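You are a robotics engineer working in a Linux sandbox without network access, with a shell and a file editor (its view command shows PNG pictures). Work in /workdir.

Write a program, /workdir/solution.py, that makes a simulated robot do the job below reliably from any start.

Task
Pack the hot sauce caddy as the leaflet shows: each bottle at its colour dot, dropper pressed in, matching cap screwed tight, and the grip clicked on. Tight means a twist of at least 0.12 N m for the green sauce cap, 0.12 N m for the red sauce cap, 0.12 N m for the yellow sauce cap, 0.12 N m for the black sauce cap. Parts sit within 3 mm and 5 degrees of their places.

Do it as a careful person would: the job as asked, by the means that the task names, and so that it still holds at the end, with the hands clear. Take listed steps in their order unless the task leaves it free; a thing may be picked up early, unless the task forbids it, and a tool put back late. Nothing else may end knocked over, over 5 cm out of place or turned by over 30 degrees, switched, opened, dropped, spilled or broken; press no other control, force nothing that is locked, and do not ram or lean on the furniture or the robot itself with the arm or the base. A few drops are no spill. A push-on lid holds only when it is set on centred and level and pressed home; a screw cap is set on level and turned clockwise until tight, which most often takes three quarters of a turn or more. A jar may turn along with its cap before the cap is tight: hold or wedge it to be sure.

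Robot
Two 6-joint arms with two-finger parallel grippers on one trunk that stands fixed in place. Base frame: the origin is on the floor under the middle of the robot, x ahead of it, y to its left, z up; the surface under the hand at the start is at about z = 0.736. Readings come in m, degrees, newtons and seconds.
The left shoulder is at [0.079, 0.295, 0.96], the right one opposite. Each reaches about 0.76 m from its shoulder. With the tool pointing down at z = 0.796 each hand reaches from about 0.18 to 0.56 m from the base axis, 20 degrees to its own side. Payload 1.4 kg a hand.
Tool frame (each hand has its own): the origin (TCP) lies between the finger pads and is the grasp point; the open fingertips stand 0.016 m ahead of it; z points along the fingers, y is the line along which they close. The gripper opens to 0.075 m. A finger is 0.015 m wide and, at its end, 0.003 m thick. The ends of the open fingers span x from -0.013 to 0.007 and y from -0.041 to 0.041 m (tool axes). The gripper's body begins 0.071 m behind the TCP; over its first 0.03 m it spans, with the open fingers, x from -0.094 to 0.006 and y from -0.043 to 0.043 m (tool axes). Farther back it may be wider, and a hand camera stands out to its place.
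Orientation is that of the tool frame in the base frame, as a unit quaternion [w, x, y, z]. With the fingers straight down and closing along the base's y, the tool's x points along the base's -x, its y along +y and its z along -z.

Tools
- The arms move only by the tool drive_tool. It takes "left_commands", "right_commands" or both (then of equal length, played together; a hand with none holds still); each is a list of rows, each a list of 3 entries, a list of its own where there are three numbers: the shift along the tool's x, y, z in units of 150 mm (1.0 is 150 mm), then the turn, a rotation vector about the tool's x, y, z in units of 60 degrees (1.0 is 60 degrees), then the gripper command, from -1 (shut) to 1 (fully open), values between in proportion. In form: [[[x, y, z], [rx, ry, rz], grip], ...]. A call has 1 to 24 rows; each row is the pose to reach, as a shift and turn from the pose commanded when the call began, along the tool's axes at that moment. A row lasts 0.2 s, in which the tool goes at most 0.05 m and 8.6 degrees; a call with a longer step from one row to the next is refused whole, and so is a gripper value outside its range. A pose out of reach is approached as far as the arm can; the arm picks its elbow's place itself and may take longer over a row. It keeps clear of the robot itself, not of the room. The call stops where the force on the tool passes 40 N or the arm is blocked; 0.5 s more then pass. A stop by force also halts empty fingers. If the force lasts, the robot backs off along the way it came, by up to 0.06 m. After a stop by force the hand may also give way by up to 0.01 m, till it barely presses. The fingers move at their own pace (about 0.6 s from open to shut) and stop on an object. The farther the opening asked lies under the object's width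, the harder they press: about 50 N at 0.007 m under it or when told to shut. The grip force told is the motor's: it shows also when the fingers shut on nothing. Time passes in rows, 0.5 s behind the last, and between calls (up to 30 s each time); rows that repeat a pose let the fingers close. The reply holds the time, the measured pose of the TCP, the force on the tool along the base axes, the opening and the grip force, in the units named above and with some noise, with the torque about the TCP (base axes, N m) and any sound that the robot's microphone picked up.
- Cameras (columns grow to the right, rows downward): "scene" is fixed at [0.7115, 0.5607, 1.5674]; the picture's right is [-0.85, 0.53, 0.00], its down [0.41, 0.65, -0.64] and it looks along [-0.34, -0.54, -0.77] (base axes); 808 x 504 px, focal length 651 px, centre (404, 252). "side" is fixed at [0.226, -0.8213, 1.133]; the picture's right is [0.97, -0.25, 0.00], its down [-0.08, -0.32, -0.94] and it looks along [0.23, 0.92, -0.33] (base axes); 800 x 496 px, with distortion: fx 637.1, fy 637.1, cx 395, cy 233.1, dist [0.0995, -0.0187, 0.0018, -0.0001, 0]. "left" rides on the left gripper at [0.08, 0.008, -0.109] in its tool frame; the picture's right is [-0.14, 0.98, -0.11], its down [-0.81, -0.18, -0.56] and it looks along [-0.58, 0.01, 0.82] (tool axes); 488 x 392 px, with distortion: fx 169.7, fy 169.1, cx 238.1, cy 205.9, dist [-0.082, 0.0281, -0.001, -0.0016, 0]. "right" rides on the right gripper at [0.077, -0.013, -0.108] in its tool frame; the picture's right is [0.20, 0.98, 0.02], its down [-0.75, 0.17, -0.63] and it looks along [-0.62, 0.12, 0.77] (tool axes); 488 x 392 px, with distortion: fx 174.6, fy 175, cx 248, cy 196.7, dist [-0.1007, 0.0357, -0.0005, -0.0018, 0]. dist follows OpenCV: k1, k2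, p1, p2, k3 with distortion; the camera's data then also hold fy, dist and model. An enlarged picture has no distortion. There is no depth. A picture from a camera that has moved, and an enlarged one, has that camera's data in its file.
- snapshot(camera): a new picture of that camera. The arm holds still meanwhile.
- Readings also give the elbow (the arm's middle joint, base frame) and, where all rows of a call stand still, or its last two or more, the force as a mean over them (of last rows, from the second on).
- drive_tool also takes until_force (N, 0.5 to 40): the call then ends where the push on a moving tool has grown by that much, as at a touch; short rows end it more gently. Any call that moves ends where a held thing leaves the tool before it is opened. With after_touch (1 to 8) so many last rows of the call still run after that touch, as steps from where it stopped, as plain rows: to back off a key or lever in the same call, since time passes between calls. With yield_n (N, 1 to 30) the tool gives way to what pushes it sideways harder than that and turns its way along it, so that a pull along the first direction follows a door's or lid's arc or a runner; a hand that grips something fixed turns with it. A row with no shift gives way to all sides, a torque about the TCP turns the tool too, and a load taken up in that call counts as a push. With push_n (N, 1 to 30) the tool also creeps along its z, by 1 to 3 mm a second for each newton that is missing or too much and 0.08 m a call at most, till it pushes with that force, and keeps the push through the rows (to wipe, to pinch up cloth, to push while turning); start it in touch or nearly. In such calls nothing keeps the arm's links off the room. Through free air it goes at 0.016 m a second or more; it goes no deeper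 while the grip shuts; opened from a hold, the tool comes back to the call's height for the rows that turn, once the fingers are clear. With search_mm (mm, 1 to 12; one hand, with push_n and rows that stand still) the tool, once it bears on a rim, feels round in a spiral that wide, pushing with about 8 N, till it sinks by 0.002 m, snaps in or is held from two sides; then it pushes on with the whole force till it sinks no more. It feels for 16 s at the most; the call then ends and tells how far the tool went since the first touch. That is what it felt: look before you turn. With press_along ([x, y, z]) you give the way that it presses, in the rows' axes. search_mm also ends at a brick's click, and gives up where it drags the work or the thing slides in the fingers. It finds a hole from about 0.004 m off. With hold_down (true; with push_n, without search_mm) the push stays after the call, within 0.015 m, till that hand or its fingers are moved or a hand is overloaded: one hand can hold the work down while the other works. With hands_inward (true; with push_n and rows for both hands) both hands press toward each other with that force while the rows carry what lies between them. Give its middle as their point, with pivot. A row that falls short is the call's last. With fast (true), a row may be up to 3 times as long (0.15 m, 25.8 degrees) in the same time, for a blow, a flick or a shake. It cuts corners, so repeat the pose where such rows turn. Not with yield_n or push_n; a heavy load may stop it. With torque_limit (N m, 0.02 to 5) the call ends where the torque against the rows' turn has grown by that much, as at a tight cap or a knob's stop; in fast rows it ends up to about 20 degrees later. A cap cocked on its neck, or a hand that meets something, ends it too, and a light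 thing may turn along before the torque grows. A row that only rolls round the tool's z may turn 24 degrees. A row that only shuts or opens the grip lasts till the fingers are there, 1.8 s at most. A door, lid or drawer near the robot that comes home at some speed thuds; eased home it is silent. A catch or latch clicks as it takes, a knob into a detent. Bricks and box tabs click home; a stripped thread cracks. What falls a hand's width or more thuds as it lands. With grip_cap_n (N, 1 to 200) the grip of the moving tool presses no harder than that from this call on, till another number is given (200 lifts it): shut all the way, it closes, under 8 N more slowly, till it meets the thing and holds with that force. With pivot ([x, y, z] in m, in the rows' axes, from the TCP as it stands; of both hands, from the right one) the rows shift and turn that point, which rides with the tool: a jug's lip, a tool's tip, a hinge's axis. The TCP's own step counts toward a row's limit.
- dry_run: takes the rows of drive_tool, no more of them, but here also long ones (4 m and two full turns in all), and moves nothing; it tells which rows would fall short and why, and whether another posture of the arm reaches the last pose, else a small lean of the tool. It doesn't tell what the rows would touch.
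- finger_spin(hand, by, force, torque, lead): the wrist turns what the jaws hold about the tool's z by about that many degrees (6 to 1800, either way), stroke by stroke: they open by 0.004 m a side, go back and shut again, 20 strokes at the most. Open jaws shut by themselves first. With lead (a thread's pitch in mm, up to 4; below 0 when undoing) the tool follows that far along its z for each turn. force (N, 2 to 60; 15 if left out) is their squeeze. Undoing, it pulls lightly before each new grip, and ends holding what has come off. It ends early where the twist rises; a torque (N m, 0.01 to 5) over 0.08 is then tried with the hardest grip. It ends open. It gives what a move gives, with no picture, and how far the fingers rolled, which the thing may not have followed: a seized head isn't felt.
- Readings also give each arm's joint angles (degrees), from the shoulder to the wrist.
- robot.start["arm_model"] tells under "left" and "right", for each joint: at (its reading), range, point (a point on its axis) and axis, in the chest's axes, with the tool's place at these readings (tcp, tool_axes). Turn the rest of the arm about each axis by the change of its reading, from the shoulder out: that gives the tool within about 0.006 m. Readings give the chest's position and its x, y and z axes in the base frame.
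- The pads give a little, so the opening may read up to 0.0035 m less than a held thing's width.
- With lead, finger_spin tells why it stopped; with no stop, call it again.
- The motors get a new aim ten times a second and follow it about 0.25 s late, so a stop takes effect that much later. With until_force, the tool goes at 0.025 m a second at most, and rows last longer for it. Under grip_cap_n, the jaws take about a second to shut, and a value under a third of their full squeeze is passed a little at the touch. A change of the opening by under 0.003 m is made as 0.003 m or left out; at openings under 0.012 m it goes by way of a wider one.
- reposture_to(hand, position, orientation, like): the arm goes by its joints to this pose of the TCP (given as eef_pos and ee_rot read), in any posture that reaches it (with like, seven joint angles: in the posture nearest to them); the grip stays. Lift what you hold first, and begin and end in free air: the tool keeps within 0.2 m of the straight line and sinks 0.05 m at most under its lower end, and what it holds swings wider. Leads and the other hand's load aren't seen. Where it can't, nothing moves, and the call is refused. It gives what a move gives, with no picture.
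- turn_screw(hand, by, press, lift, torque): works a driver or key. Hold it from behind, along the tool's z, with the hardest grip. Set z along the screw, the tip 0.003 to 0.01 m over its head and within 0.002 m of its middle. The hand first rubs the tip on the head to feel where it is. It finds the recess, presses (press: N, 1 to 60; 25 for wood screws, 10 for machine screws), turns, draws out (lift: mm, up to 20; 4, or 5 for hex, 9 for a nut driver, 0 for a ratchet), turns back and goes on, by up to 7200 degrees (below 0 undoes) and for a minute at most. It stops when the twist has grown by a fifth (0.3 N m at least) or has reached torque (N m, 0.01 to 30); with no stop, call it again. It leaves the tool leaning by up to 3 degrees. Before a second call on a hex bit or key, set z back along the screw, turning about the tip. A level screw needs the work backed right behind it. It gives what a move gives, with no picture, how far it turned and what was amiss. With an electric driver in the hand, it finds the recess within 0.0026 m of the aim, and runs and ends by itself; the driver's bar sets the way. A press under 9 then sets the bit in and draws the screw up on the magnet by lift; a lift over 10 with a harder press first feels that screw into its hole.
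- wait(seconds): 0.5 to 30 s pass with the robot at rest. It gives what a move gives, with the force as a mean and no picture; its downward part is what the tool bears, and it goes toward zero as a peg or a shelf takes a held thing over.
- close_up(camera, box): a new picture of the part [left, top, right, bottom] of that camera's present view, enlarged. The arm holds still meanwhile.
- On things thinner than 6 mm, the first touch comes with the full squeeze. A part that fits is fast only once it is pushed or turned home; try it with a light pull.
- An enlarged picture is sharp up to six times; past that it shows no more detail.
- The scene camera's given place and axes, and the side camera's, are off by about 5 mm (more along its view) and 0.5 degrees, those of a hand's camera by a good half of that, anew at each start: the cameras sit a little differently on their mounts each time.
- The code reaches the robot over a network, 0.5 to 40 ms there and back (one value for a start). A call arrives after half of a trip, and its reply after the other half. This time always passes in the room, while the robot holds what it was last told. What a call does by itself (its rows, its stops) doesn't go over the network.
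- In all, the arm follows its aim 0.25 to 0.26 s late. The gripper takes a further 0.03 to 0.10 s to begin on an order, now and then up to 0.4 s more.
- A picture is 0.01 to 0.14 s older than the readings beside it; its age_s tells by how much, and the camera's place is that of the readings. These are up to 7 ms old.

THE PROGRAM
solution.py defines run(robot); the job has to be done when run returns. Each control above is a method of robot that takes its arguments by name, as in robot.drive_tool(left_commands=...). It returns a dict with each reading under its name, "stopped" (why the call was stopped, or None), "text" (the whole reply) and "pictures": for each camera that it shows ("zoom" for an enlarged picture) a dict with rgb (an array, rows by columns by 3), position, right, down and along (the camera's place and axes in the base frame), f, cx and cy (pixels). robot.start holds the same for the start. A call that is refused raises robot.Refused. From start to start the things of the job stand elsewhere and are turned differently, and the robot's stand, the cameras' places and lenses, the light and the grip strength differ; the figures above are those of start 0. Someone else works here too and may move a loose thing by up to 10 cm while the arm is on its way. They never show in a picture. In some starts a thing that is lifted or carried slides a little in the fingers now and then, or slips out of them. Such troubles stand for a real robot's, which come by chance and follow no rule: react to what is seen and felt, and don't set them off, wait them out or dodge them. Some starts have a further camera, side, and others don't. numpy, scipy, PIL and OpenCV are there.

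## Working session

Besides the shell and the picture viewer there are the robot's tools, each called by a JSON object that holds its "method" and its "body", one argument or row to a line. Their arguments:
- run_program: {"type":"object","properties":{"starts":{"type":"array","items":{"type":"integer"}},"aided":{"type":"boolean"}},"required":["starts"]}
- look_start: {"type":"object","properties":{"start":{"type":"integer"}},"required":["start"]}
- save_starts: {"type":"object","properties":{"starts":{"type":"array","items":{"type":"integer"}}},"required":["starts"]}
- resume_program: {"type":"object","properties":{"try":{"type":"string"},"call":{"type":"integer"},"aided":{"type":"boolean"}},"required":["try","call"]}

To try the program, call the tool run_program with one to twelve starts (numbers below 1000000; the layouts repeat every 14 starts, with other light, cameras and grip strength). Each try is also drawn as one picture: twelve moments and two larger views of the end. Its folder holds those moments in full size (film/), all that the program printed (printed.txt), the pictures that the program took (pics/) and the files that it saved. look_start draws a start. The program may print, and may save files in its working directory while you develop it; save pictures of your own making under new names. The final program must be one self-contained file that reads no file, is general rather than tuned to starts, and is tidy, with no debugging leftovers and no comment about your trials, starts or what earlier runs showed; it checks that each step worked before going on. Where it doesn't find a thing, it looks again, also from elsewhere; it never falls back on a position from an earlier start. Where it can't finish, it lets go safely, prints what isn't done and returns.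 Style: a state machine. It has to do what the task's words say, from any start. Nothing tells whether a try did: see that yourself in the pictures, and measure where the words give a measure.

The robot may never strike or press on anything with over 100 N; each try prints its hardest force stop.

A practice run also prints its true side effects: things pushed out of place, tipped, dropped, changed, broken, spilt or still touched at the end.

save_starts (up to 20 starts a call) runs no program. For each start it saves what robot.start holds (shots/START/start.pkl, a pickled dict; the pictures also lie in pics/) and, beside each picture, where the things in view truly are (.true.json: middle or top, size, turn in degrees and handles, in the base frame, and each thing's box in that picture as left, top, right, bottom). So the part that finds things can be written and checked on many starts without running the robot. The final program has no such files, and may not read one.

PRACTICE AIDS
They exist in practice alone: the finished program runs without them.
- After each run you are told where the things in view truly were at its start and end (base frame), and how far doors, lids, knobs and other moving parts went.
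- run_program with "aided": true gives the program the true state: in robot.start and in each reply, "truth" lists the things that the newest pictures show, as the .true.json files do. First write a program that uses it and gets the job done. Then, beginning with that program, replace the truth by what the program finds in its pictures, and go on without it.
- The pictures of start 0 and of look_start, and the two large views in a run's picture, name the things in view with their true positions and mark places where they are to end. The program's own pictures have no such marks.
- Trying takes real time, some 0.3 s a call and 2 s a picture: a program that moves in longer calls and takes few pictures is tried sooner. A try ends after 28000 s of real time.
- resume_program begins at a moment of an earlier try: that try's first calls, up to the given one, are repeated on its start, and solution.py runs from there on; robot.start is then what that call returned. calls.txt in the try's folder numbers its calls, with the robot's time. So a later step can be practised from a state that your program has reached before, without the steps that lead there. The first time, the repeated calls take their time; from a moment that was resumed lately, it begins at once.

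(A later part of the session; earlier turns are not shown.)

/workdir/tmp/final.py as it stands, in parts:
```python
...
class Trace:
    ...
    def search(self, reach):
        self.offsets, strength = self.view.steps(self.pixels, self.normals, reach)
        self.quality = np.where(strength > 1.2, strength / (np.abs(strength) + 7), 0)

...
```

```bash
cd /workdir && cat > tmp/pr.py <<'EOF'
import glob,re,numpy as np,collections
R=collections.defaultdict(list); noclick=[]
for f in sorted(glob.glob('runs/04[0-9]*/log.txt')+glob.glob('runs/05*/log.txt')):
    seq=[]; last=''
    for l in open(f):
        m=re.search(r'\] press (\d+) \[([^\]]*)\].*\[([^\[\]]*)\] \[(.*)\]$',l)
        if m: seq.append((int(m[1]),float(m[2].split()[2]),float(m[3].split()[2]),m[4])); continue
        k=re.search(r'fit (dropper|grip|.*cap|.*divider|.*bottle)',l)
        if seq:
            if last in('dropper','grip'):
                if seq[-1][3]: R[last].append((seq[-1][0],seq[0][1],seq[-2][1] if len(seq)>1 else np.nan,seq[-1][1]))
                elif '056_' not in f: noclick.append((f[5:17],last,seq[-1][:3]))
            seq=[]
        if k: last=k[1]
        m=re.search(r'judge (dropper|grip) (\w+) \[([^\]]*)\]',l)
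        if m: R['judge '+m[1]].append((float(m[3].split()[2]),))
for k,v in R.items():
    v=np.array(v); print(k,len(v)); print(np.nanpercentile(v,(0,2,10,50,90,98,100),axis=0).T.round(1))
print(noclick)
EOF
python tmp/pr.py; grep -h -B9 "holds the" runs/056_start75/log.txt | cut -c1-200; grep -h "screwing" runs/056_start75/log.txt;  grep -h "judge.*bottle False" runs/05[56]*/log.txt | cut -c1-80
```

```text
judge dropper 311
[[-1.376e+02 -5.000e-01 -1.000e-01  3.000e-01  1.400e+00  1.600e+00
   1.600e+00]]
dropper 203
[[12.  12.1 15.  18.  21.  27.  30. ]
 [-8.2 -5.  -3.7 -1.4  1.5  1.6  1.7]
 [ nan  nan  nan  nan  nan  nan  nan]
 [-8.2 -5.  -3.7 -1.4  1.5  1.6  1.7]]
grip 46
[[ 9.   9.  12.  15.  21.  24.  24. ]
 [-6.9 -5.8 -3.8 -2.  -1.  -0.6 -0.2]
 [ nan  nan  nan  nan  nan  nan  nan]
 [-6.9 -5.8 -3.8 -2.  -1.  -0.6 -0.2]]
judge grip 107
[[-0.5 -0.3 -0.1  0.   0.1  0.3  0.4]]
[('041_start15/', 'dropper', (18, -2.2, 16.5)), ('041_start15/', 'dropper', (21, 1.3, 18.9)), ('041_start15/', 'dropper', (18, -2.4, 15.9)), ('041_start15/', 'dropper', (21, 1.5, 19.7)), ('041_start15/', 'dropper', (18, -2.2, 16.0)), ('041_start15/', 'dropper', (15, 1.3, 15.6)), ('041_start15/', 'dropper', (18, -5.6, 17.0)), ('041_start15/', 'dropper', (18, 1.2, 16.8)), ('041_start15/', 'grip', (12, -1.0, 8.8)), ('041_start17/', 'dropper', (18, -2.6, 15.5)), ('041_start17/', 'dropper', (18, 0.9, 16.1)), ('041_start17/', 'dropper', (12, -1.0, 11.7)), ('041_start17/', 'dropper', (18, -1.0, 16.9)), ('041_start17/', 'dropper', (18, 1.1, 17.6)), ('041_start17/', 'dropper', (18, -2.5, 17.6)), ('041_start17/', 'dropper', (27, 0.9, 26.2)), ('041_start17/', 'grip', (12, -1.2, 12.4)), ('041_start19/', 'dropper', (15, -2.4, 13.4)), ('041_start19/', 'dropper', (18, -4.3, 14.8)), ('041_start19/', 'dropper',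 (15, -1.7, 11.3)), ('041_start19/', 'dropper', (12, -3.0, 9.0)), ('041_start19/', 'grip', (12, -2.2, 7.9)), ('041_start20/', 'dropper', (18, -0.8, 15.3)), ('041_start20/', 'dropper', (15, 1.3, 13.5)), ('041_start20/', 'dropper', (18, -1.5, 16.0)), ('041_start20/', 'dropper', (15, 1.6, 13.5)), ('041_start20/', 'dropper', (18, -0.7, 15.1)), ('041_start20/', 'dropper', (21, 1.5, 18.7)), ('041_start20/', 'dropper', (18, -0.4, 16.6)), ('041_start20/', 'dropper', (15, 1.4, 13.3)), ('041_start20/', 'grip', (18, -1.1, 18.7)), ('041_start21/', 'dropper', (18, -1.3, 16.6)), ('041_start21/', 'dropper', (18, 1.5, 17.9)), ('041_start21/', 'dropper', (18, 0.0, 16.1)), ('041_start21/', 'dropper', (15, 1.3, 13.3)), ('041_start21/', 'dropper', (15, -0.9, 13.1)), ('041_start21/', 'dropper', (18, -2.4, 18.2)), ('041_start21/', 'dropper', (18, 1.4, 17.3)), ('041_start21/', 'grip', (12, -0.7, 8.2)), ('041_start22/', 'dropper', (12, -0.9, 11.8)), ('041_start22/', 'dropper', (15, -0.3, 12.4)), ('041_start22/', 'dropper', (18, -1.5, 19.0)), ('041_start22/', 'dropper', (15, 1.4, 13.6)), ('041_start22/', 'dropper', (18, -0.5, 14.6)), ('041_start22/', 'dropper', (18, 1.5, 15.7)), ('041_start23/', 'dropper', (18, -2.1, 15.3)), ('041_start23/', 'dropper', (21, 1.4, 19.2)), ('041_start23/', 'dropper', (18, -2.3, 16.2)), ('041_start23/', 'dropper', (21, 1.2, 19.5)), ('041_start23/', 'dropper', (18, -2.1, 15.2)), ('041_start23/', 'dropper', (18, 1.5, 16.8)), ('041_start24/', 'dropper', (15, -0.1, 11.3)), ('041_start24/', 'dropper', (15, -2.5, 12.3)), ('041_start24/', 'dropper', (15, -2.6, 12.1)), ('041_start26/', 'dropper', (12, -0.6, 8.8)), ('041_start26/', 'dropper', (18, -0.5, 15.0)), ('041_start26/', 'dropper', (18, 1.5, 15.5)), ('041_start26/', 'dropper', (18, -1.8, 18.4)), ('041_start26/', 'dropper',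 (18, 1.5, 17.0)), ('041_start26/', 'dropper', (12, 0.2, 11.3)), ('041_start26/', 'grip', (15, -0.6, 14.7)), ('041_start27/', 'dropper', (12, -1.9, 8.7)), ('041_start27/', 'dropper', (33, -0.3, 31.7)), ('041_start27/', 'dropper', (15, -1.1, 12.5)), ('041_start27/', 'dropper', (12, -1.1, 11.5)), ('041_start27/', 'dropper', (18, -2.8, 16.5)), ('041_start27/', 'grip', (12, -0.8, 9.7)), ('043_start14/', 'dropper', (18, -0.6, 15.0)), ('043_start14/', 'dropper', (18, 1.4, 15.8)), ('043_start14/', 'dropper', (15, -0.6, 12.4)), ('043_start14/', 'dropper', (18, -1.3, 15.8)), ('043_start14/', 'dropper', (18, 1.3, 16.5)), ('043_start14/', 'dropper', (12, -0.1, 8.8)), ('043_start14/', 'grip', (12, 0.4, 7.5)), ('043_start16/', 'dropper', (15, -2.0, 12.9)), ('043_start16/', 'dropper', (18, -2.2, 18.1)), ('043_start16/', 'dropper', (21, 1.5, 20.0)), ('043_start16/', 'dropper', (15, -0.8, 14.5)), ('043_start16/', 'dropper', (15, -0.5, 12.1)), ('043_start16/', 'grip', (9, 0.0, 6.7)), ('043_start18/', 'dropper', (18, -1.6, 16.2)), ('043_start18/', 'dropper', (18, 1.5, 16.6)), ('043_start18/', 'dropper', (18, -1.6, 15.6)), ('043_start18/', 'dropper', (15, 1.3, 13.9)), ('043_start18/', 'dropper', (18, -2.0, 16.1)), ('043_start18/', 'dropper', (18, 1.5, 17.1)), ('043_start18/', 'dropper', (18, -1.0, 15.8)), ('043_start18/', 'dropper', (24, 1.3, 21.9)), ('043_start18/', 'grip', (15, -1.1, 12.4)), ('043_start22/', 'dropper', (15, 0.0, 11.5)), ('043_start22/', 'dropper', (15, -0.3, 12.2)), ('043_start22/', 'dropper', (18, -1.0, 16.0)), ('043_start22/', 'dropper', (18, 1.2, 15.8)), ('043_start22/', 'dropper', (15, -0.9, 12.9)), ('043_start22/', 'grip', (12, -0.2, 7.5)), ('043_start23/', 'dropper', (18, -2.2, 18.4)), ('043_start23/', 'dropper', (18, 1.5, 18.3)), ('043_start23/', 'dropper', (18, -3.6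, 17.3)), ('043_start23/', 'dropper', (18, -2.2, 16.8)), ('043_start23/', 'dropper', (15, -2.0, 13.0)), ('043_start23/', 'grip', (9, 0.0, 5.0)), ('043_start24/', 'dropper', (9, 0.7, 8.6)), ('043_start24/', 'dropper', (12, -2.4, 11.2)), ('043_start24/', 'dropper', (12, -3.7, 13.4)), ('043_start24/', 'dropper', (12, -3.6, 10.5)), ('043_start24/', 'grip', (15, -2.2, 12.3)), ('043_start25/', 'dropper', (12, -0.8, 10.8)), ('043_start25/', 'dropper', (18, -1.1, 16.7)), ('043_start25/', 'dropper', (21, 1.2, 19.5)), ('043_start25/', 'dropper', (15, -0.6, 12.9)), ('043_start25/', 'dropper', (18, -1.2, 17.1)), ('043_start25/', 'dropper', (18, 1.5, 17.6)), ('043_start25/', 'grip', (15, -1.5, 12.0)), ('044_start19/', 'dropper', (15, -2.6, 12.2)), ('044_start19/', 'dropper', (15, -2.3, 12.5)), ('044_start19/', 'dropper', (15, -2.0, 13.1)), ('044_start19/', 'dropper', (9, -1.0, 10.3)), ('044_start19/', 'grip', (6, 1.4, 3.0)), ('044_start28/', 'dropper', (15, -0.9, 13.2)), ('044_start28/', 'dropper', (18, -0.6, 14.8)), ('044_start28/', 'dropper', (18, 1.1, 15.3)), ('044_start28/', 'dropper', (15, -0.6, 12.8)), ('044_start28/', 'dropper', (18, -1.0, 16.1)), ('044_start28/', 'dropper', (15, 1.2, 12.5)), ('044_start28/', 'grip', (9, 0.9, 6.5)), ('044_start29/', 'dropper', (12, -0.5, 11.4)), ('044_start29/', 'dropper', (9, -0.0, 7.2)), ('044_start29/', 'dropper', (15, -0.9, 13.5)), ('044_start29/', 'dropper', (9, -1.0, 7.8)), ('044_start31/', 'dropper', (15, -1.6, 14.5)), ('044_start31/', 'dropper', (18, -1.3, 16.1)), ('044_start31/', 'dropper', (15, 1.2, 12.9)), ('044_start31/', 'dropper', (18, -0.8, 17.6)), ('044_start31/', 'dropper', (21, 1.3, 18.5)), ('044_start31/', 'dropper', (15, -0.9, 12.0)), ('044_start31/', 'grip', (9, 0.2, 6.2)), ('044_start33/', 'dropper', (18, -2.8, 15.6)), ('044_start33/',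 'dropper', (15, 1.2, 15.0)), ('044_start33/', 'dropper', (15, -2.6, 12.2)), ('044_start33/', 'dropper', (18, -3.2, 15.4)), ('044_start33/', 'dropper', (15, 1.1, 13.1)), ('044_start33/', 'dropper', (15, -3.3, 12.9)), ('044_start34/', 'dropper', (18, -1.1, 16.1)), ('044_start34/', 'dropper', (18, 1.3, 16.9)), ('044_start34/', 'dropper', (15, -0.1, 13.6)), ('044_start34/', 'dropper', (18, -0.4, 16.0)), ('044_start34/', 'dropper', (18, 1.2, 17.4)), ('044_start34/', 'dropper', (18, -1.4, 16.2)), ('044_start34/', 'dropper', (18, 1.0, 17.4)), ('044_start34/', 'grip', (18, -1.1, 15.7)), ('046_start38/', 'dropper', (18, -1.1, 15.7)), ('046_start38/', 'dropper', (18, 1.5, 16.8)), ('046_start38/', 'dropper', (12, -2.0, 9.6)), ('046_start38/', 'dropper', (18, -1.6, 15.6)), ('046_start38/', 'dropper', (15, 1.3, 13.9)), ('046_start38/', 'dropper', (18, -6.6, 16.3)), ('046_start38/', 'dropper', (21, 1.6, 18.6)), ('046_start38/', 'grip', (12, -0.9, 8.2)), ('046_start42/', 'dropper', (15, -0.1, 15.5)), ('046_start42/', 'dropper', (15, 0.6, 11.9)), ('046_start42/', 'dropper', (15, -0.6, 13.7)), ('046_start42/', 'dropper', (15, -1.1, 14.1)), ('046_start42/', 'grip', (18, -1.1, 15.4)), ('046_start43/', 'dropper', (18, -2.2, 16.8)), ('046_start43/', 'dropper', (18, 1.1, 15.8)), ('046_start43/', 'dropper', (15, -1.2, 11.5)), ('046_start43/', 'dropper', (18, -1.3, 15.9)), ('046_start43/', 'dropper', (18, 1.1, 17.4)), ('046_start44/', 'dropper', (18, -1.6, 18.7)), ('046_start44/', 'dropper', (21, 1.5, 19.7)), ('046_start44/', 'dropper', (15, -1.0, 13.3)), ('046_start44/', 'dropper', (15, -1.1, 15.6)), ('046_start44/', 'dropper', (12, -0.3, 11.0)), ('046_start44/', 'grip', (9, 0.3, 6.2)), ('046_start45/', 'dropper', (12, -0.4, 10.9)), ('046_start45/', 'dropper', (18, -2.7, 16.9)), ('046_start45/',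 'dropper', (18, 0.9, 16.1)), ('046_start45/', 'dropper', (15, -1.2, 15.8)), ('046_start45/', 'dropper', (18, -2.0, 17.7)), ('046_start45/', 'dropper', (24, 1.1, 21.6)), ('046_start45/', 'grip', (15, -0.9, 12.6)), ('046_start47/', 'dropper', (18, -2.5, 17.1)), ('046_start47/', 'dropper', (24, 1.4, 21.8)), ('046_start47/', 'dropper', (18, -3.7, 16.6)), ('046_start47/', 'dropper', (18, 1.6, 15.8)), ('046_start47/', 'dropper', (12, -1.7, 8.4)), ('046_start47/', 'dropper', (15, -2.7, 12.0)), ('046_start47/', 'grip', (9, -0.1, 5.5)), ('046_start52/', 'dropper', (15, -0.9, 14.6)), ('046_start52/', 'dropper', (9, -1.4, 9.2)), ('046_start52/', 'dropper', (15, -5.4, 13.4)), ('046_start52/', 'dropper', (12, -2.3, 9.4)), ('046_start52/', 'grip', (9, 0.7, 4.8)), ('046_start53/', 'dropper', (18, -1.9, 16.2)), ('046_start53/', 'dropper', (18, 1.2, 15.8)), ('046_start53/', 'dropper', (18, -2.2, 17.2)), ('046_start53/', 'dropper', (21, 1.1, 19.2)), ('046_start53/', 'dropper', (15, -1.0, 12.3)), ('046_start53/', 'dropper', (12, -0.3, 10.6)), ('046_start53/', 'grip', (9, 0.2, 4.8)), ('050_start68/', 'dropper', (18, -0.2, 15.9)), ('050_start68/', 'dropper', (18, 1.1, 16.1)), ('050_start68/', 'dropper', (18, -0.9, 17.6)), ('050_start68/', 'dropper', (21, 0.9, 20.7)), ('050_start68/', 'dropper', (18, -2.6, 18.2)), ('050_start68/', 'dropper', (18, 1.2, 17.4)), ('050_start68/', 'dropper', (12, -0.1, 11.8)), ('050_start68/', 'grip', (12, 0.2, 10.3)), ('050_start69/', 'dropper', (12, 0.1, 10.7)), ('050_start69/', 'dropper', (12, -0.1, 12.5)), ('050_start69/', 'dropper', (12, -0.2, 10.5)), ('050_start69/', 'dropper', (12, 0.4, 8.8)), ('050_start69/', 'grip', (21, -1.8, 19.1)), ('050_start70/', 'dropper', (18, -0.5, 16.4)), ('050_start70/', 'dropper', (18, 1.4, 15.7)), ('050_start70/', 'dropper',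 (18, -0.9, 17.9)), ('050_start70/', 'dropper', (18, 1.2, 16.5)), ('050_start70/', 'dropper', (15, -1.0, 12.5)), ('050_start70/', 'dropper', (15, -0.6, 12.7)), ('050_start70/', 'grip', (9, 0.9, 6.6)), ('050_start71/', 'dropper', (12, -0.5, 10.4)), ('050_start71/', 'dropper', (12, -0.4, 9.9)), ('050_start71/', 'dropper', (12, -0.4, 10.6)), ('050_start71/', 'dropper', (18, -3.9, 16.2)), ('050_start71/', 'dropper', (15, 1.6, 13.1)), ('050_start71/', 'grip', (18, -1.8, 15.7)), ('050_start72/', 'dropper', (12, -0.5, 7.8)), ('050_start72/', 'dropper', (18, -2.4, 15.1)), ('050_start72/', 'dropper', (15, 1.5, 13.1)), ('050_start72/', 'dropper', (15, -0.9, 13.8)), ('050_start72/', 'dropper', (18, -0.9, 17.3)), ('050_start72/', 'dropper', (18, 1.5, 16.4)), ('050_start72/', 'grip', (18, -1.8, 18.4)), ('050_start73/', 'dropper', (18, -2.0, 17.8)), ('050_start73/', 'dropper', (18, 1.4, 16.6)), ('050_start73/', 'dropper', (15, -1.2, 13.1)), ('050_start73/', 'dropper', (18, -2.1, 17.4)), ('050_start73/', 'dropper', (15, 1.4, 14.8)), ('050_start73/', 'dropper', (18, -1.6, 17.1)), ('050_start73/', 'dropper', (18, 1.4, 15.4)), ('050_start73/', 'grip', (6, 0.7, 2.2)), ('050_start74/', 'dropper', (12, -0.4, 10.4)), ('050_start74/', 'dropper', (15, -1.3, 11.5)), ('050_start74/', 'dropper', (15, -1.6, 14.9)), ('050_start74/', 'dropper', (12, 0.2, 11.5)), ('050_start74/', 'grip', (9, -0.4, 7.0)), ('050_start80/', 'dropper', (18, -1.0, 17.5)), ('050_start80/', 'dropper', (24, 1.2, 22.5)), ('050_start80/', 'dropper', (18, -5.6, 17.0)), ('050_start80/', 'dropper', (12, -3.6, 11.2)), ('050_start80/', 'dropper', (18, -4.5, 18.6)), ('050_start80/', 'dropper', (18, 1.4, 14.3)), ('050_start80/', 'grip', (12, -0.8, 8.9)), ('051_start61/', 'dropper', (12, -1.4, 12.4)), ('051_start61/', 'dropper', (18, -4.7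, 16.3)), ('051_start61/', 'dropper', (21, 1.4, 18.9)), ('051_start61/', 'dropper', (18, -2.7, 16.6)), ('051_start61/', 'dropper', (15, 1.1, 12.3)), ('051_start61/', 'dropper', (12, -1.4, 12.0)), ('051_start61/', 'grip', (18, -3.2, 14.8)), ('051_start62/', 'dropper', (18, -0.2, 15.9)), ('051_start62/', 'dropper', (18, 1.4, 15.4)), ('051_start62/', 'dropper', (15, -0.4, 12.9)), ('051_start62/', 'dropper', (12, -0.2, 10.4)), ('051_start62/', 'dropper', (18, -1.3, 16.5)), ('051_start62/', 'grip', (15, -0.3, 13.7)), ('051_start63/', 'dropper', (18, -1.4, 17.1)), ('051_start63/', 'dropper', (15, 1.2, 13.4)), ('051_start63/', 'dropper', (15, -0.8, 12.0)), ('051_start63/', 'dropper', (15, -0.8, 11.6)), ('051_start63/', 'dropper', (15, 0.0, 13.0)), ('051_start63/', 'grip', (21, -2.2, 18.4)), ('051_start64/', 'dropper', (18, -1.4, 16.0)), ('051_start64/', 'dropper', (15, 1.1, 14.8)), ('051_start64/', 'dropper', (18, -1.4, 15.7)), ('051_start64/', 'dropper', (18, 1.4, 15.9)), ('051_start64/', 'dropper', (15, -0.7, 13.7)), ('051_start64/', 'dropper', (18, -0.6, 17.3)), ('051_start64/', 'dropper', (18, 1.2, 16.9)), ('051_start64/', 'grip', (15, -0.5, 13.7)), ('051_start65/', 'dropper', (18, -2.2, 18.6)), ('051_start65/', 'dropper', (18, 1.4, 15.9)), ('051_start65/', 'dropper', (15, -1.9, 11.8)), ('051_start65/', 'dropper', (15, -2.4, 14.5)), ('051_start65/', 'dropper', (12, 0.1, 10.0)), ('051_start65/', 'grip', (18, -4.4, 16.9)), ('051_start67/', 'dropper', (15, -1.6, 13.1)), ('051_start67/', 'dropper', (18, -1.5, 15.5)), ('051_start67/', 'dropper', (18, 1.4, 18.8)), ('051_start67/', 'dropper', (18, -2.0, 17.2)), ('051_start67/', 'dropper', (15, 1.3, 14.4)), ('051_start67/', 'dropper', (15, -1.9, 13.7)), ('051_start67/', 'grip', (12, -1.0, 9.2)), ('051_start82/', 'dropper', (18, -0.8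, 15.9)), ('051_start82/', 'dropper', (18, 1.1, 14.9)), ('051_start82/', 'dropper', (18, -1.0, 15.6)), ('051_start82/', 'dropper', (18, 0.9, 18.6)), ('051_start82/', 'dropper', (18, -2.1, 14.3)), ('051_start82/', 'dropper', (18, 1.1, 15.4)), ('051_start82/', 'dropper', (18, -1.0, 16.8)), ('051_start82/', 'dropper', (24, 1.2, 22.1)), ('051_start82/', 'grip', (18, -0.3, 16.0)), ('051_start85/', 'dropper', (12, -0.7, 11.2)), ('051_start85/', 'dropper', (18, -2.0, 16.5)), ('051_start85/', 'dropper', (18, 1.1, 16.8)), ('051_start85/', 'dropper', (18, -1.6, 15.5)), ('051_start85/', 'dropper', (15, 1.1, 12.5)), ('051_start85/', 'dropper', (18, -4.0, 16.4)), ('051_start85/', 'dropper', (18, 1.4, 17.6)), ('051_start85/', 'grip', (12, -0.2, 9.3)), ('055_start124', 'dropper', (12, -0.1, 10.4)), ('055_start124', 'dropper', (12, -0.2, 10.5)), ('055_start124', 'dropper', (12, 0.1, 11.1)), ('055_start124', 'dropper', (12, -0.2, 10.0)), ('055_start124', 'grip', (15, -0.7, 15.1))]
[1650]   fit black bottle x2 4 #841 le 0.81/0.6 d0.3 #842 sc 0.88/0.2 d0.4
[1654]   settle [0.8 1.1 0.8]
[1655] pinch gap 29.4 of 29.9 [ 1.1  0.0 -0.2] elbow 75
[1655] grasp black bottle [421.7  32.1 826.7] yaw 0.1 tilt 0.7 | true [421.0  33.0 826.0] yaw 0.0 tilt 0 gap 29.4 of 29.9
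[1655] route right cost 0.74 [30.0 11.9] 24 [ 0 12  1]
[1660]   fit black cap x2 8 #843 le 0.93/1.0 d1.0 #844 ri 0.92/1.0 d2.1 #845 sc 0.93/0.8 d0.5
[1663]   fit black bottle x2 2 #846 le !0.59/0.3 d0.0 #847 ri 0.80/0.4 d0.4
[1668] regain right  [ 0.1 -0.1  0.0 -0.3  0.0 -0.1]
[1674]   settle [11.4  8.6  6.5  8.5  6.1  7.0  8.0  7.0  4.8  5.9  7.7]
[1674] TROUBLE TIGHTEN something holds the right hand back
[1643] screwing black cap right cost 6.4 slant 14 stroke 85
[1711] screwing black cap right cost 8.4 slant 14 stroke 80
[2017] screwing red cap left cost 6.9 slant 14 stroke 65
[2252] screwing yellow cap right cost 7.1 slant 14 stroke 75
[2537] screwing green cap left cost 6.9 slant 14 stroke 65
[484] judge green bottle False [ -76.9 -310.4   23.8] t[-0.3 57.3]
[516] judge green bottle False [ -77.7 -257.0    3.1] t[0.1 0.1]
[1095] judge yellow bottle False [ 3.5  2.3 -0.6] t[0.1 0.1]
[1422] judge green bottle False [ 2.9 -0.9 -1.0] t[-0.2  0.2]
[1678] judge black bottle False [ 1.6  2.0 -0.4] t[0.2 0.1]
[1991] judge red bottle False [-0.9 -1.5 -0.6] t[ 0.1 -0.1]
[1855] judge black bottle False [-0.8 -3.4 -0.8] t[-0.2  0.3]
[1900] judge black bottle False [ 3.2  1.1 -0.2] t[0.0 0.3]
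[1935] judge black bottle False [ 2.3  1.2 -0.1] t[-0.1  0.2]
[2698] judge green bottle False [-2.5  2.6 -0.3] t[0.1 0.3]
[2990] judge red bottle False [-1.6  0.7 -0.1] t[ 0.0 -0.0]
[2994] judge yellow bottle False [-1.0 -1.7 -0.2] t[ 0.0 -0.1]
[966] judge yellow bottle False [ 31.0 375.5  24.1] t[ -0.0 -57.3]
[1000] judge yellow bottle False [161.4  43.1  -7.5] t[ 0.2 -0.2]
[1854] judge black bottle False [0.6 1.9 0.3] t[ 0.0 -0.2]
[2235] judge yellow bottle False [-0.0  2.7  0.1] t[0.1 0.2]
[2903] judge red bottle False [-0.5  1.7  0.2] t[-0.2  0.1]
[2040] judge black bottle False [-2.3  2.3 -0.9] t[-0.1  0.1]
[2327] judge green bottle False [-2.5 -2.0 -1.0] t[0.0 0.4]
[2975] judge yellow bottle False [ 1.6  1.6 -1.0] t[-0.0  0.1]
[3024] judge yellow bottle False [ 2.2 -2.6 -0.5] t[0.1 0.1]
[3071] judge yellow bottle False [ 1.5 -1.4 -0.4] t[ 0.1 -0.0]
[2174] judge red bottle False [-3.0  0.8 -0.6] t[0.2 0.1]
[2549] judge green bottle False [-2.0  1.2 -0.7] t[0.3 0.1]
[2792] judge black bottle False [-1.8 -0.0 -0.1] t[0.0 0.0]
numpy/lib/_nanfunctions_impl.py:1617: RuntimeWarning: All-NaN slice encountered
  return fnb._ureduce(a,
```

```bash
cd /workdir && wc -l src/*.py && cat src/80_job.py
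```

```text
   105 src/00_base.py
   115 src/10_shape.py
   402 src/20_vision.py
   319 src/30_kit.py
   332 src/40_arm.py
   222 src/50_station.py
   167 src/55_search.py
   312 src/60_plan.py
   342 src/70_skills.py
   289 src/80_job.py
  2605 total


# ---------------------------------------------------------------- the job

class State(Enum):
    SURVEY = auto()
    CADDY = auto()
    DOTS = auto()
    DIVIDERS = auto()
    BOTTLES = auto()
    DROPPERS = auto()
    CAPS = auto()
    TIGHTEN = auto()
    GRIP = auto()
    INSPECT = auto()
    RECOVER = auto()
    GIVE_UP = auto()
    DONE = auto()


class Job:
    """The state machine. Each state does one piece of work, checks it, and names the next state."""

    TRIES, TROUBLES = 10, 25

    def __init__(self, robot):
        self.robot, self.station = robot, Station(robot)
        self.worker = Worker(self.station)
        self.planner = self.worker.planner
        self.tries, self.troubles, self.eyes = Counter(), 0, []
        self.berth, self.votes = None, np.zeros((len(CELLS), len(COLOURS)))

    def run(self, state=State.SURVEY):
        while state is not State.DONE:
            checkpoint(self, state)  # DEV
            try:
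                state = getattr(self, state.name.lower())()
            except (Trouble, self.robot.Refused) as trouble:
                print(f"{state.name}: {trouble}")
                debug("TROUBLE", state.name, trouble)  # DEV
                self.troubles += 1
                if state is State.GIVE_UP:
                    break
                state = State.RECOVER if self.troubles < self.TROUBLES else State.GIVE_UP
        print("Not done: " + ", ".join(self.undone()) if self.undone() else "The caddy is packed.")

    def undone(self):
        return [f"{part} (not tight)" if part.fitted else str(part) for part in self.station.parts
                if part.base and not part.done]

    def survey(self):
        """Looks over the table from a new vantage, checks what is known and searches for what isn't."""
        station, worker, first = self.station, self.worker, not self.eyes
        for arm in station.arms:
            arm.opening = arm.opening if arm.held else 0.04
            worker.travel(arm, self.planner.vantage(arm, station.workspace(0.1), self.eyes[-6:]))
            self.eyes.append(arm.mount.world()[:3, 3])
            if first:
                station.calibrate_mount(arm)
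        worker.arm = None
        for part in station.known():
            if part.kind.grasps and part.known and not part.done and part.frame.parent not in station.arms:
                self.check_on(part)
        for part in station.parts:
            if not part.found and part.base and part.base.known and part.misfit().aside < 0.04:
                self.look_in_seat(part)
        missing = [part for part in station.parts if not part.found]
        if any(part.kind.grasps for part in missing):
            search = Search(station)
            for part in missing:
                search.find(part)
                debug("found" if part.found else "MISSING", versus(station, part))  # DEV
        again = first and not all(part.found for part in station.parts if part.kind.grasps)
        return State.SURVEY if again else State.CADDY

    def check_on(self, part):
        """Looks for a loose part at and near its last place, and notes if it is gone."""
        station = self.station
        if not self.worker.sight(part):
            part.frame.loosen(spread(5, 4, 0.25 / part.radius, 0.3 / part.radius) * (part.kind not in GROUNDED))
            part.found = station.locate(part, station.photograph(part, []), least=2, standard=CLEAR_FIT) > 0
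        if part is station.caddy and not part.found and not station.low.entered:
            part.fitted = False
        if part.entered and not (part.found and part.in_seat()):
            part.entered = part.fitted = False
            station.attach(part, station.table, spread(1, 1, 2, 2))

    def look_in_seat(self, part):
        """Looks whether a part that went missing over its seat has dropped into it or onto it."""
        station, last = self.station, part.pose
        self.worker.sight(part.base)
        station.attach(part, part.base.frame, spread(1.5, 1.5, 1, 0.5), part.seat)
        partway = shifted(part.seat, np.outer((0.5, 1), part.depth * UP))
        standard = CLEAR_FIT if part.kind.small else (GOOD_FIT + CLEAR_FIT) / 2
        part.found = station.locate(part, station.photograph(part, []), others=partway, standard=standard) > 0
        part.entered = part.found and part.in_seat()
        debug("in seat", part, part.found, part.entered, offset(part))  # DEV
        if not part.entered:
            station.attach(part, station.table, spread(1, 1, 1, 1), part.pose if part.found else last)
        elif not part.fitting.clicks:
            self.judge(part)

    def caddy(self):
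        """Brings the caddy to where both hands can work on it."""
        caddy, worker = self.station.caddy, self.worker
        if not caddy.found:
            raise Trouble("the caddy isn't in sight")
        if not caddy.fitted:
            if caddy.frame.parent is self.station.table:
                self.berth = self.planner.berthing()
                debug("berth %.1f" % self.berth.cost, self.berth.goal[:3, 3] / MM, heading(self.berth.goal[:3, 0]) / DEG) if np.isfinite(self.berth.cost) else 0  # DEV
                worker.take(caddy, self.berth)
            worker.engage(self.berth.arm)
            worker.put_down(self.berth.goal)
            caddy.fitted, worker.arm = True, None
        return State.DOTS

    def dots(self):
        """Reads the colour dots on the caddy's floor and walls, and so gives each bottle its place."""
        station, caddy = self.station, self.station.caddy
        if any(bottle.place[:2].any() for bottle in station.bottles):
            return State.DIVIDERS
        views = station.photograph(caddy, [])
        for votes, cell in zip(self.votes, CELLS):
            colours = station.colours(apply(caddy.sized, DOTS * (*cell, 1)), views)
            votes += np.bincount(np.argmax([likeness(colours, colour) for colour in COLOURS], 0), minlength=len(COLOURS))
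        orders = sorted((self.votes[order, range(len(order))].sum(), order)
                        for order in itertools.permutations(range(len(CELLS))))
        debug("dots", self.votes.tolist(), orders[-2:])  # DEV
        if orders[-1][0] - orders[-2][0] < 8:
            raise Trouble("the colour dots can't be told apart")
        for bottle, k in zip(station.bottles, orders[-1][1]):
            bottle.place[:2] = np.multiply(CELLS[k], (DOT_X, DOT_Y))
        return State.DIVIDERS

    def dividers(self):
        return State.DIVIDERS if self.fit_next([self.station.low, self.station.tall]) else State.BOTTLES

    def bottles(self):
        return State.BOTTLES if self.fit_next(self.easiest_first(self.station.bottles)) else State.DROPPERS

    def droppers(self):
        return State.DROPPERS if self.fit_next(self.easiest_first(self.station.droppers)) else State.CAPS

    def caps(self):
        if any(cap.fitted and not cap.tight for cap in self.station.caps):
            return State.TIGHTEN
        return State.CAPS if self.fit_next(self.easiest_first(self.station.caps)) else State.GRIP

    def tighten(self):
        """One hand holds a bottle while the other screws its cap tight."""
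        worker, cap = self.worker, next(cap for cap in self.station.caps if cap.fitted and not cap.tight)
        self.count_try(cap)
        bottle, plan = cap.base, self.planner.screwing(cap)
        if not np.isfinite(plan.cost):
            raise Trouble(f"the hands can't get at the {cap}")
        debug("screwing", cap, plan.turner.side, "cost %.1f slant %.0f stroke %d" % (plan.cost, 180 - tilt_of(plan.stroke[0]) / DEG, 5 * len(plan.stroke) - 5))  # DEV
        worker.grasp(bottle, plan)
        worker.screw(cap, plan)
        worker.arm = plan.arm
        worker.let_go()
        worker.require(bottle.base, bottle)
        self.judge(bottle)
        return State.BOTTLES

    def grip(self):
        return State.GRIP if self.fit_next([self.station.grip]) else State.INSPECT

    def inspect(self):
        """With the hands clear, checks once more what may have shifted."""
        station, worker = self.station, self.worker
        for arm in station.arms:
            worker.stand_aside(arm)
        worker.sight(station.caddy)
        for part in (station.tall, station.grip, *station.bottles):
            if worker.sight(part):
                self.judge(part)
        return State.DIVIDERS if self.undone() else State.DONE

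    def recover(self):
        """Backs the hands off, the upper one first, and notes what they have lost."""
        station, worker = self.station, self.worker
        station.call("wait", seconds=1)
        station.mishaps += [arm.world() for arm in station.arms]
        for arm in sorted(station.arms, key=lambda arm: -arm.world()[2, 3]):
            worker.arm, part = arm, arm.held
            arm.regain_aim()
            if part and arm.gap < min(0.5 * arm.width, 3 * MM):
                debug("LOST", part)  # DEV
                station.attach(part, station.table, spread(1, 1, 1, 1))
                part.found, arm.held = False, None
            if arm.held:
                worker.draw_back()
            else:
                worker.let_go()
                if station.caddy.found:
                    worker.stand_aside(arm)
        worker.arm = None
        return State.CADDY if any(arm.held for arm in station.arms) and worker.sight(station.caddy) else State.SURVEY

    def give_up(self):
        """Lets go safely and takes the hands clear."""
        for arm in sorted(self.station.arms, key=lambda arm: -arm.world()[2, 3]):
            self.worker.arm = arm
            arm.regain_aim()
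            self.worker.put_aside() if arm.held else self.worker.let_go()
            self.worker.stand_aside(arm)
        return State.DONE

    # fitting one part

    @staticmethod
    def easiest_first(parts):
        return sorted(parts, key=lambda part: (not isinstance(part.frame.parent, Arm), not part.entered, not part.found,
                                               tilt_of(part.pose) > 10 * DEG, part.centre[0]))

    def count_try(self, part):
        self.tries[part] += 1
        if self.tries[part] > self.TRIES:
            self.troubles = self.TROUBLES
            raise Trouble(f"the {part} has been tried too often")

    def fit_next(self, parts):
        """Has one go at the first of some parts that isn't in its place; tells whether there was one."""
        worker, part = self.worker, next((part for part in parts if not part.fitted), None)
        if not part:
            return False
        self.count_try(part)
        if not part.found:
            raise Trouble(f"the {part} isn't in sight")
        if part.entered and part.fitting.clicks:
            worker.push_home(part)
        elif self.fetch(part):
            worker.insert()
        self.judge(part)
        return True

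    def fetch(self, part):
        """Takes a part so that it can go to its seat, or else makes that easier; tells which."""
        worker, planner = self.worker, self.planner
        for arm in self.station.arms:
            if arm.held:
                worker.engage(arm)
                afresh = self.tries[part] % 3 == 0 and part.kind is not TALL_DIVIDER
                if arm.held is part and not afresh and np.isfinite(planner.seating(arm)).any():
                    return True
                worker.put_aside()
        direct = planner.delivery(part)
        if direct.cost > 4 and self.make_way(part):
            return False
        plan = direct if direct.cost < 7 or part.entered else min(direct, planner.staging(part), key=lambda p: p.cost)
        debug("fetch", part, "direct %.1f plan %.1f" % (direct.cost, plan.cost), *((plan.arm.side, plan.hold[:3, 3] / MM, "slant %.0f" % (180 - tilt_of(plan.hold) / DEG), "goal", plan.goal[:3, 3] / MM, plan.goal[2, :3]) if np.isfinite(plan.cost) else ()))  # DEV
        worker.take(part, plan)
        if plan is not direct:
            worker.put_down(plan.goal)
        return plan is direct

    def make_way(self, part):
        """Moves a loose neighbour aside if a part is much easier to take without it; tells whether it did."""
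        station, effort = self.station, self.planner.effort(part)
        for other in station.known():
            loose = other.base and not other.entered and other not in (part, station.tall, station.low)
            if loose and norm((other.centre - part.centre)[:2]) < 0.14:
                if Planner(station, without=other).effort(part) < min(effort - 2.5, 0.7 * effort):
                    plan = self.planner.staging(other, shun=(part, station.caddy))
                    debug("make way", other, plan.cost)  # DEV
                    if np.isfinite(plan.cost):
                        self.worker.take(other, plan)
                        self.worker.put_down(plan.goal)
                        return True
        return False

    def judge(self, part):
        """Notes whether a part sits well, and if so, ties it to its seat."""
        misfit, seat = part.misfit(), part.seat
        home = part.clicked or misfit.above < (0.9 if part.fitting.clicks else 2.4) * MM
        part.entered = part.entered and part.in_seat()
        centred = misfit.aside < np.interp(self.tries[part], (3, 9), (1.7 * MM, 2.8 * MM))
        part.fitted = part.entered and home and centred and misfit.tilt < 4 * DEG
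        debug("judge", part, part.fitted, offset(part))  # DEV
        if part.fitted and part.kind is not TALL_DIVIDER:
            aside = (inv(seat) @ part.pose)[:3, 3] * [1, 1, 0] * (part.kind is BOTTLE)
            self.station.attach(part, part.base.frame, part.play / 3, seat @ pose(p=aside))
        elif not part.entered:
            self.station.attach(part, self.station.table, spread(1, 1, 1, 1))


def run(robot):
    Job(robot).run()
```

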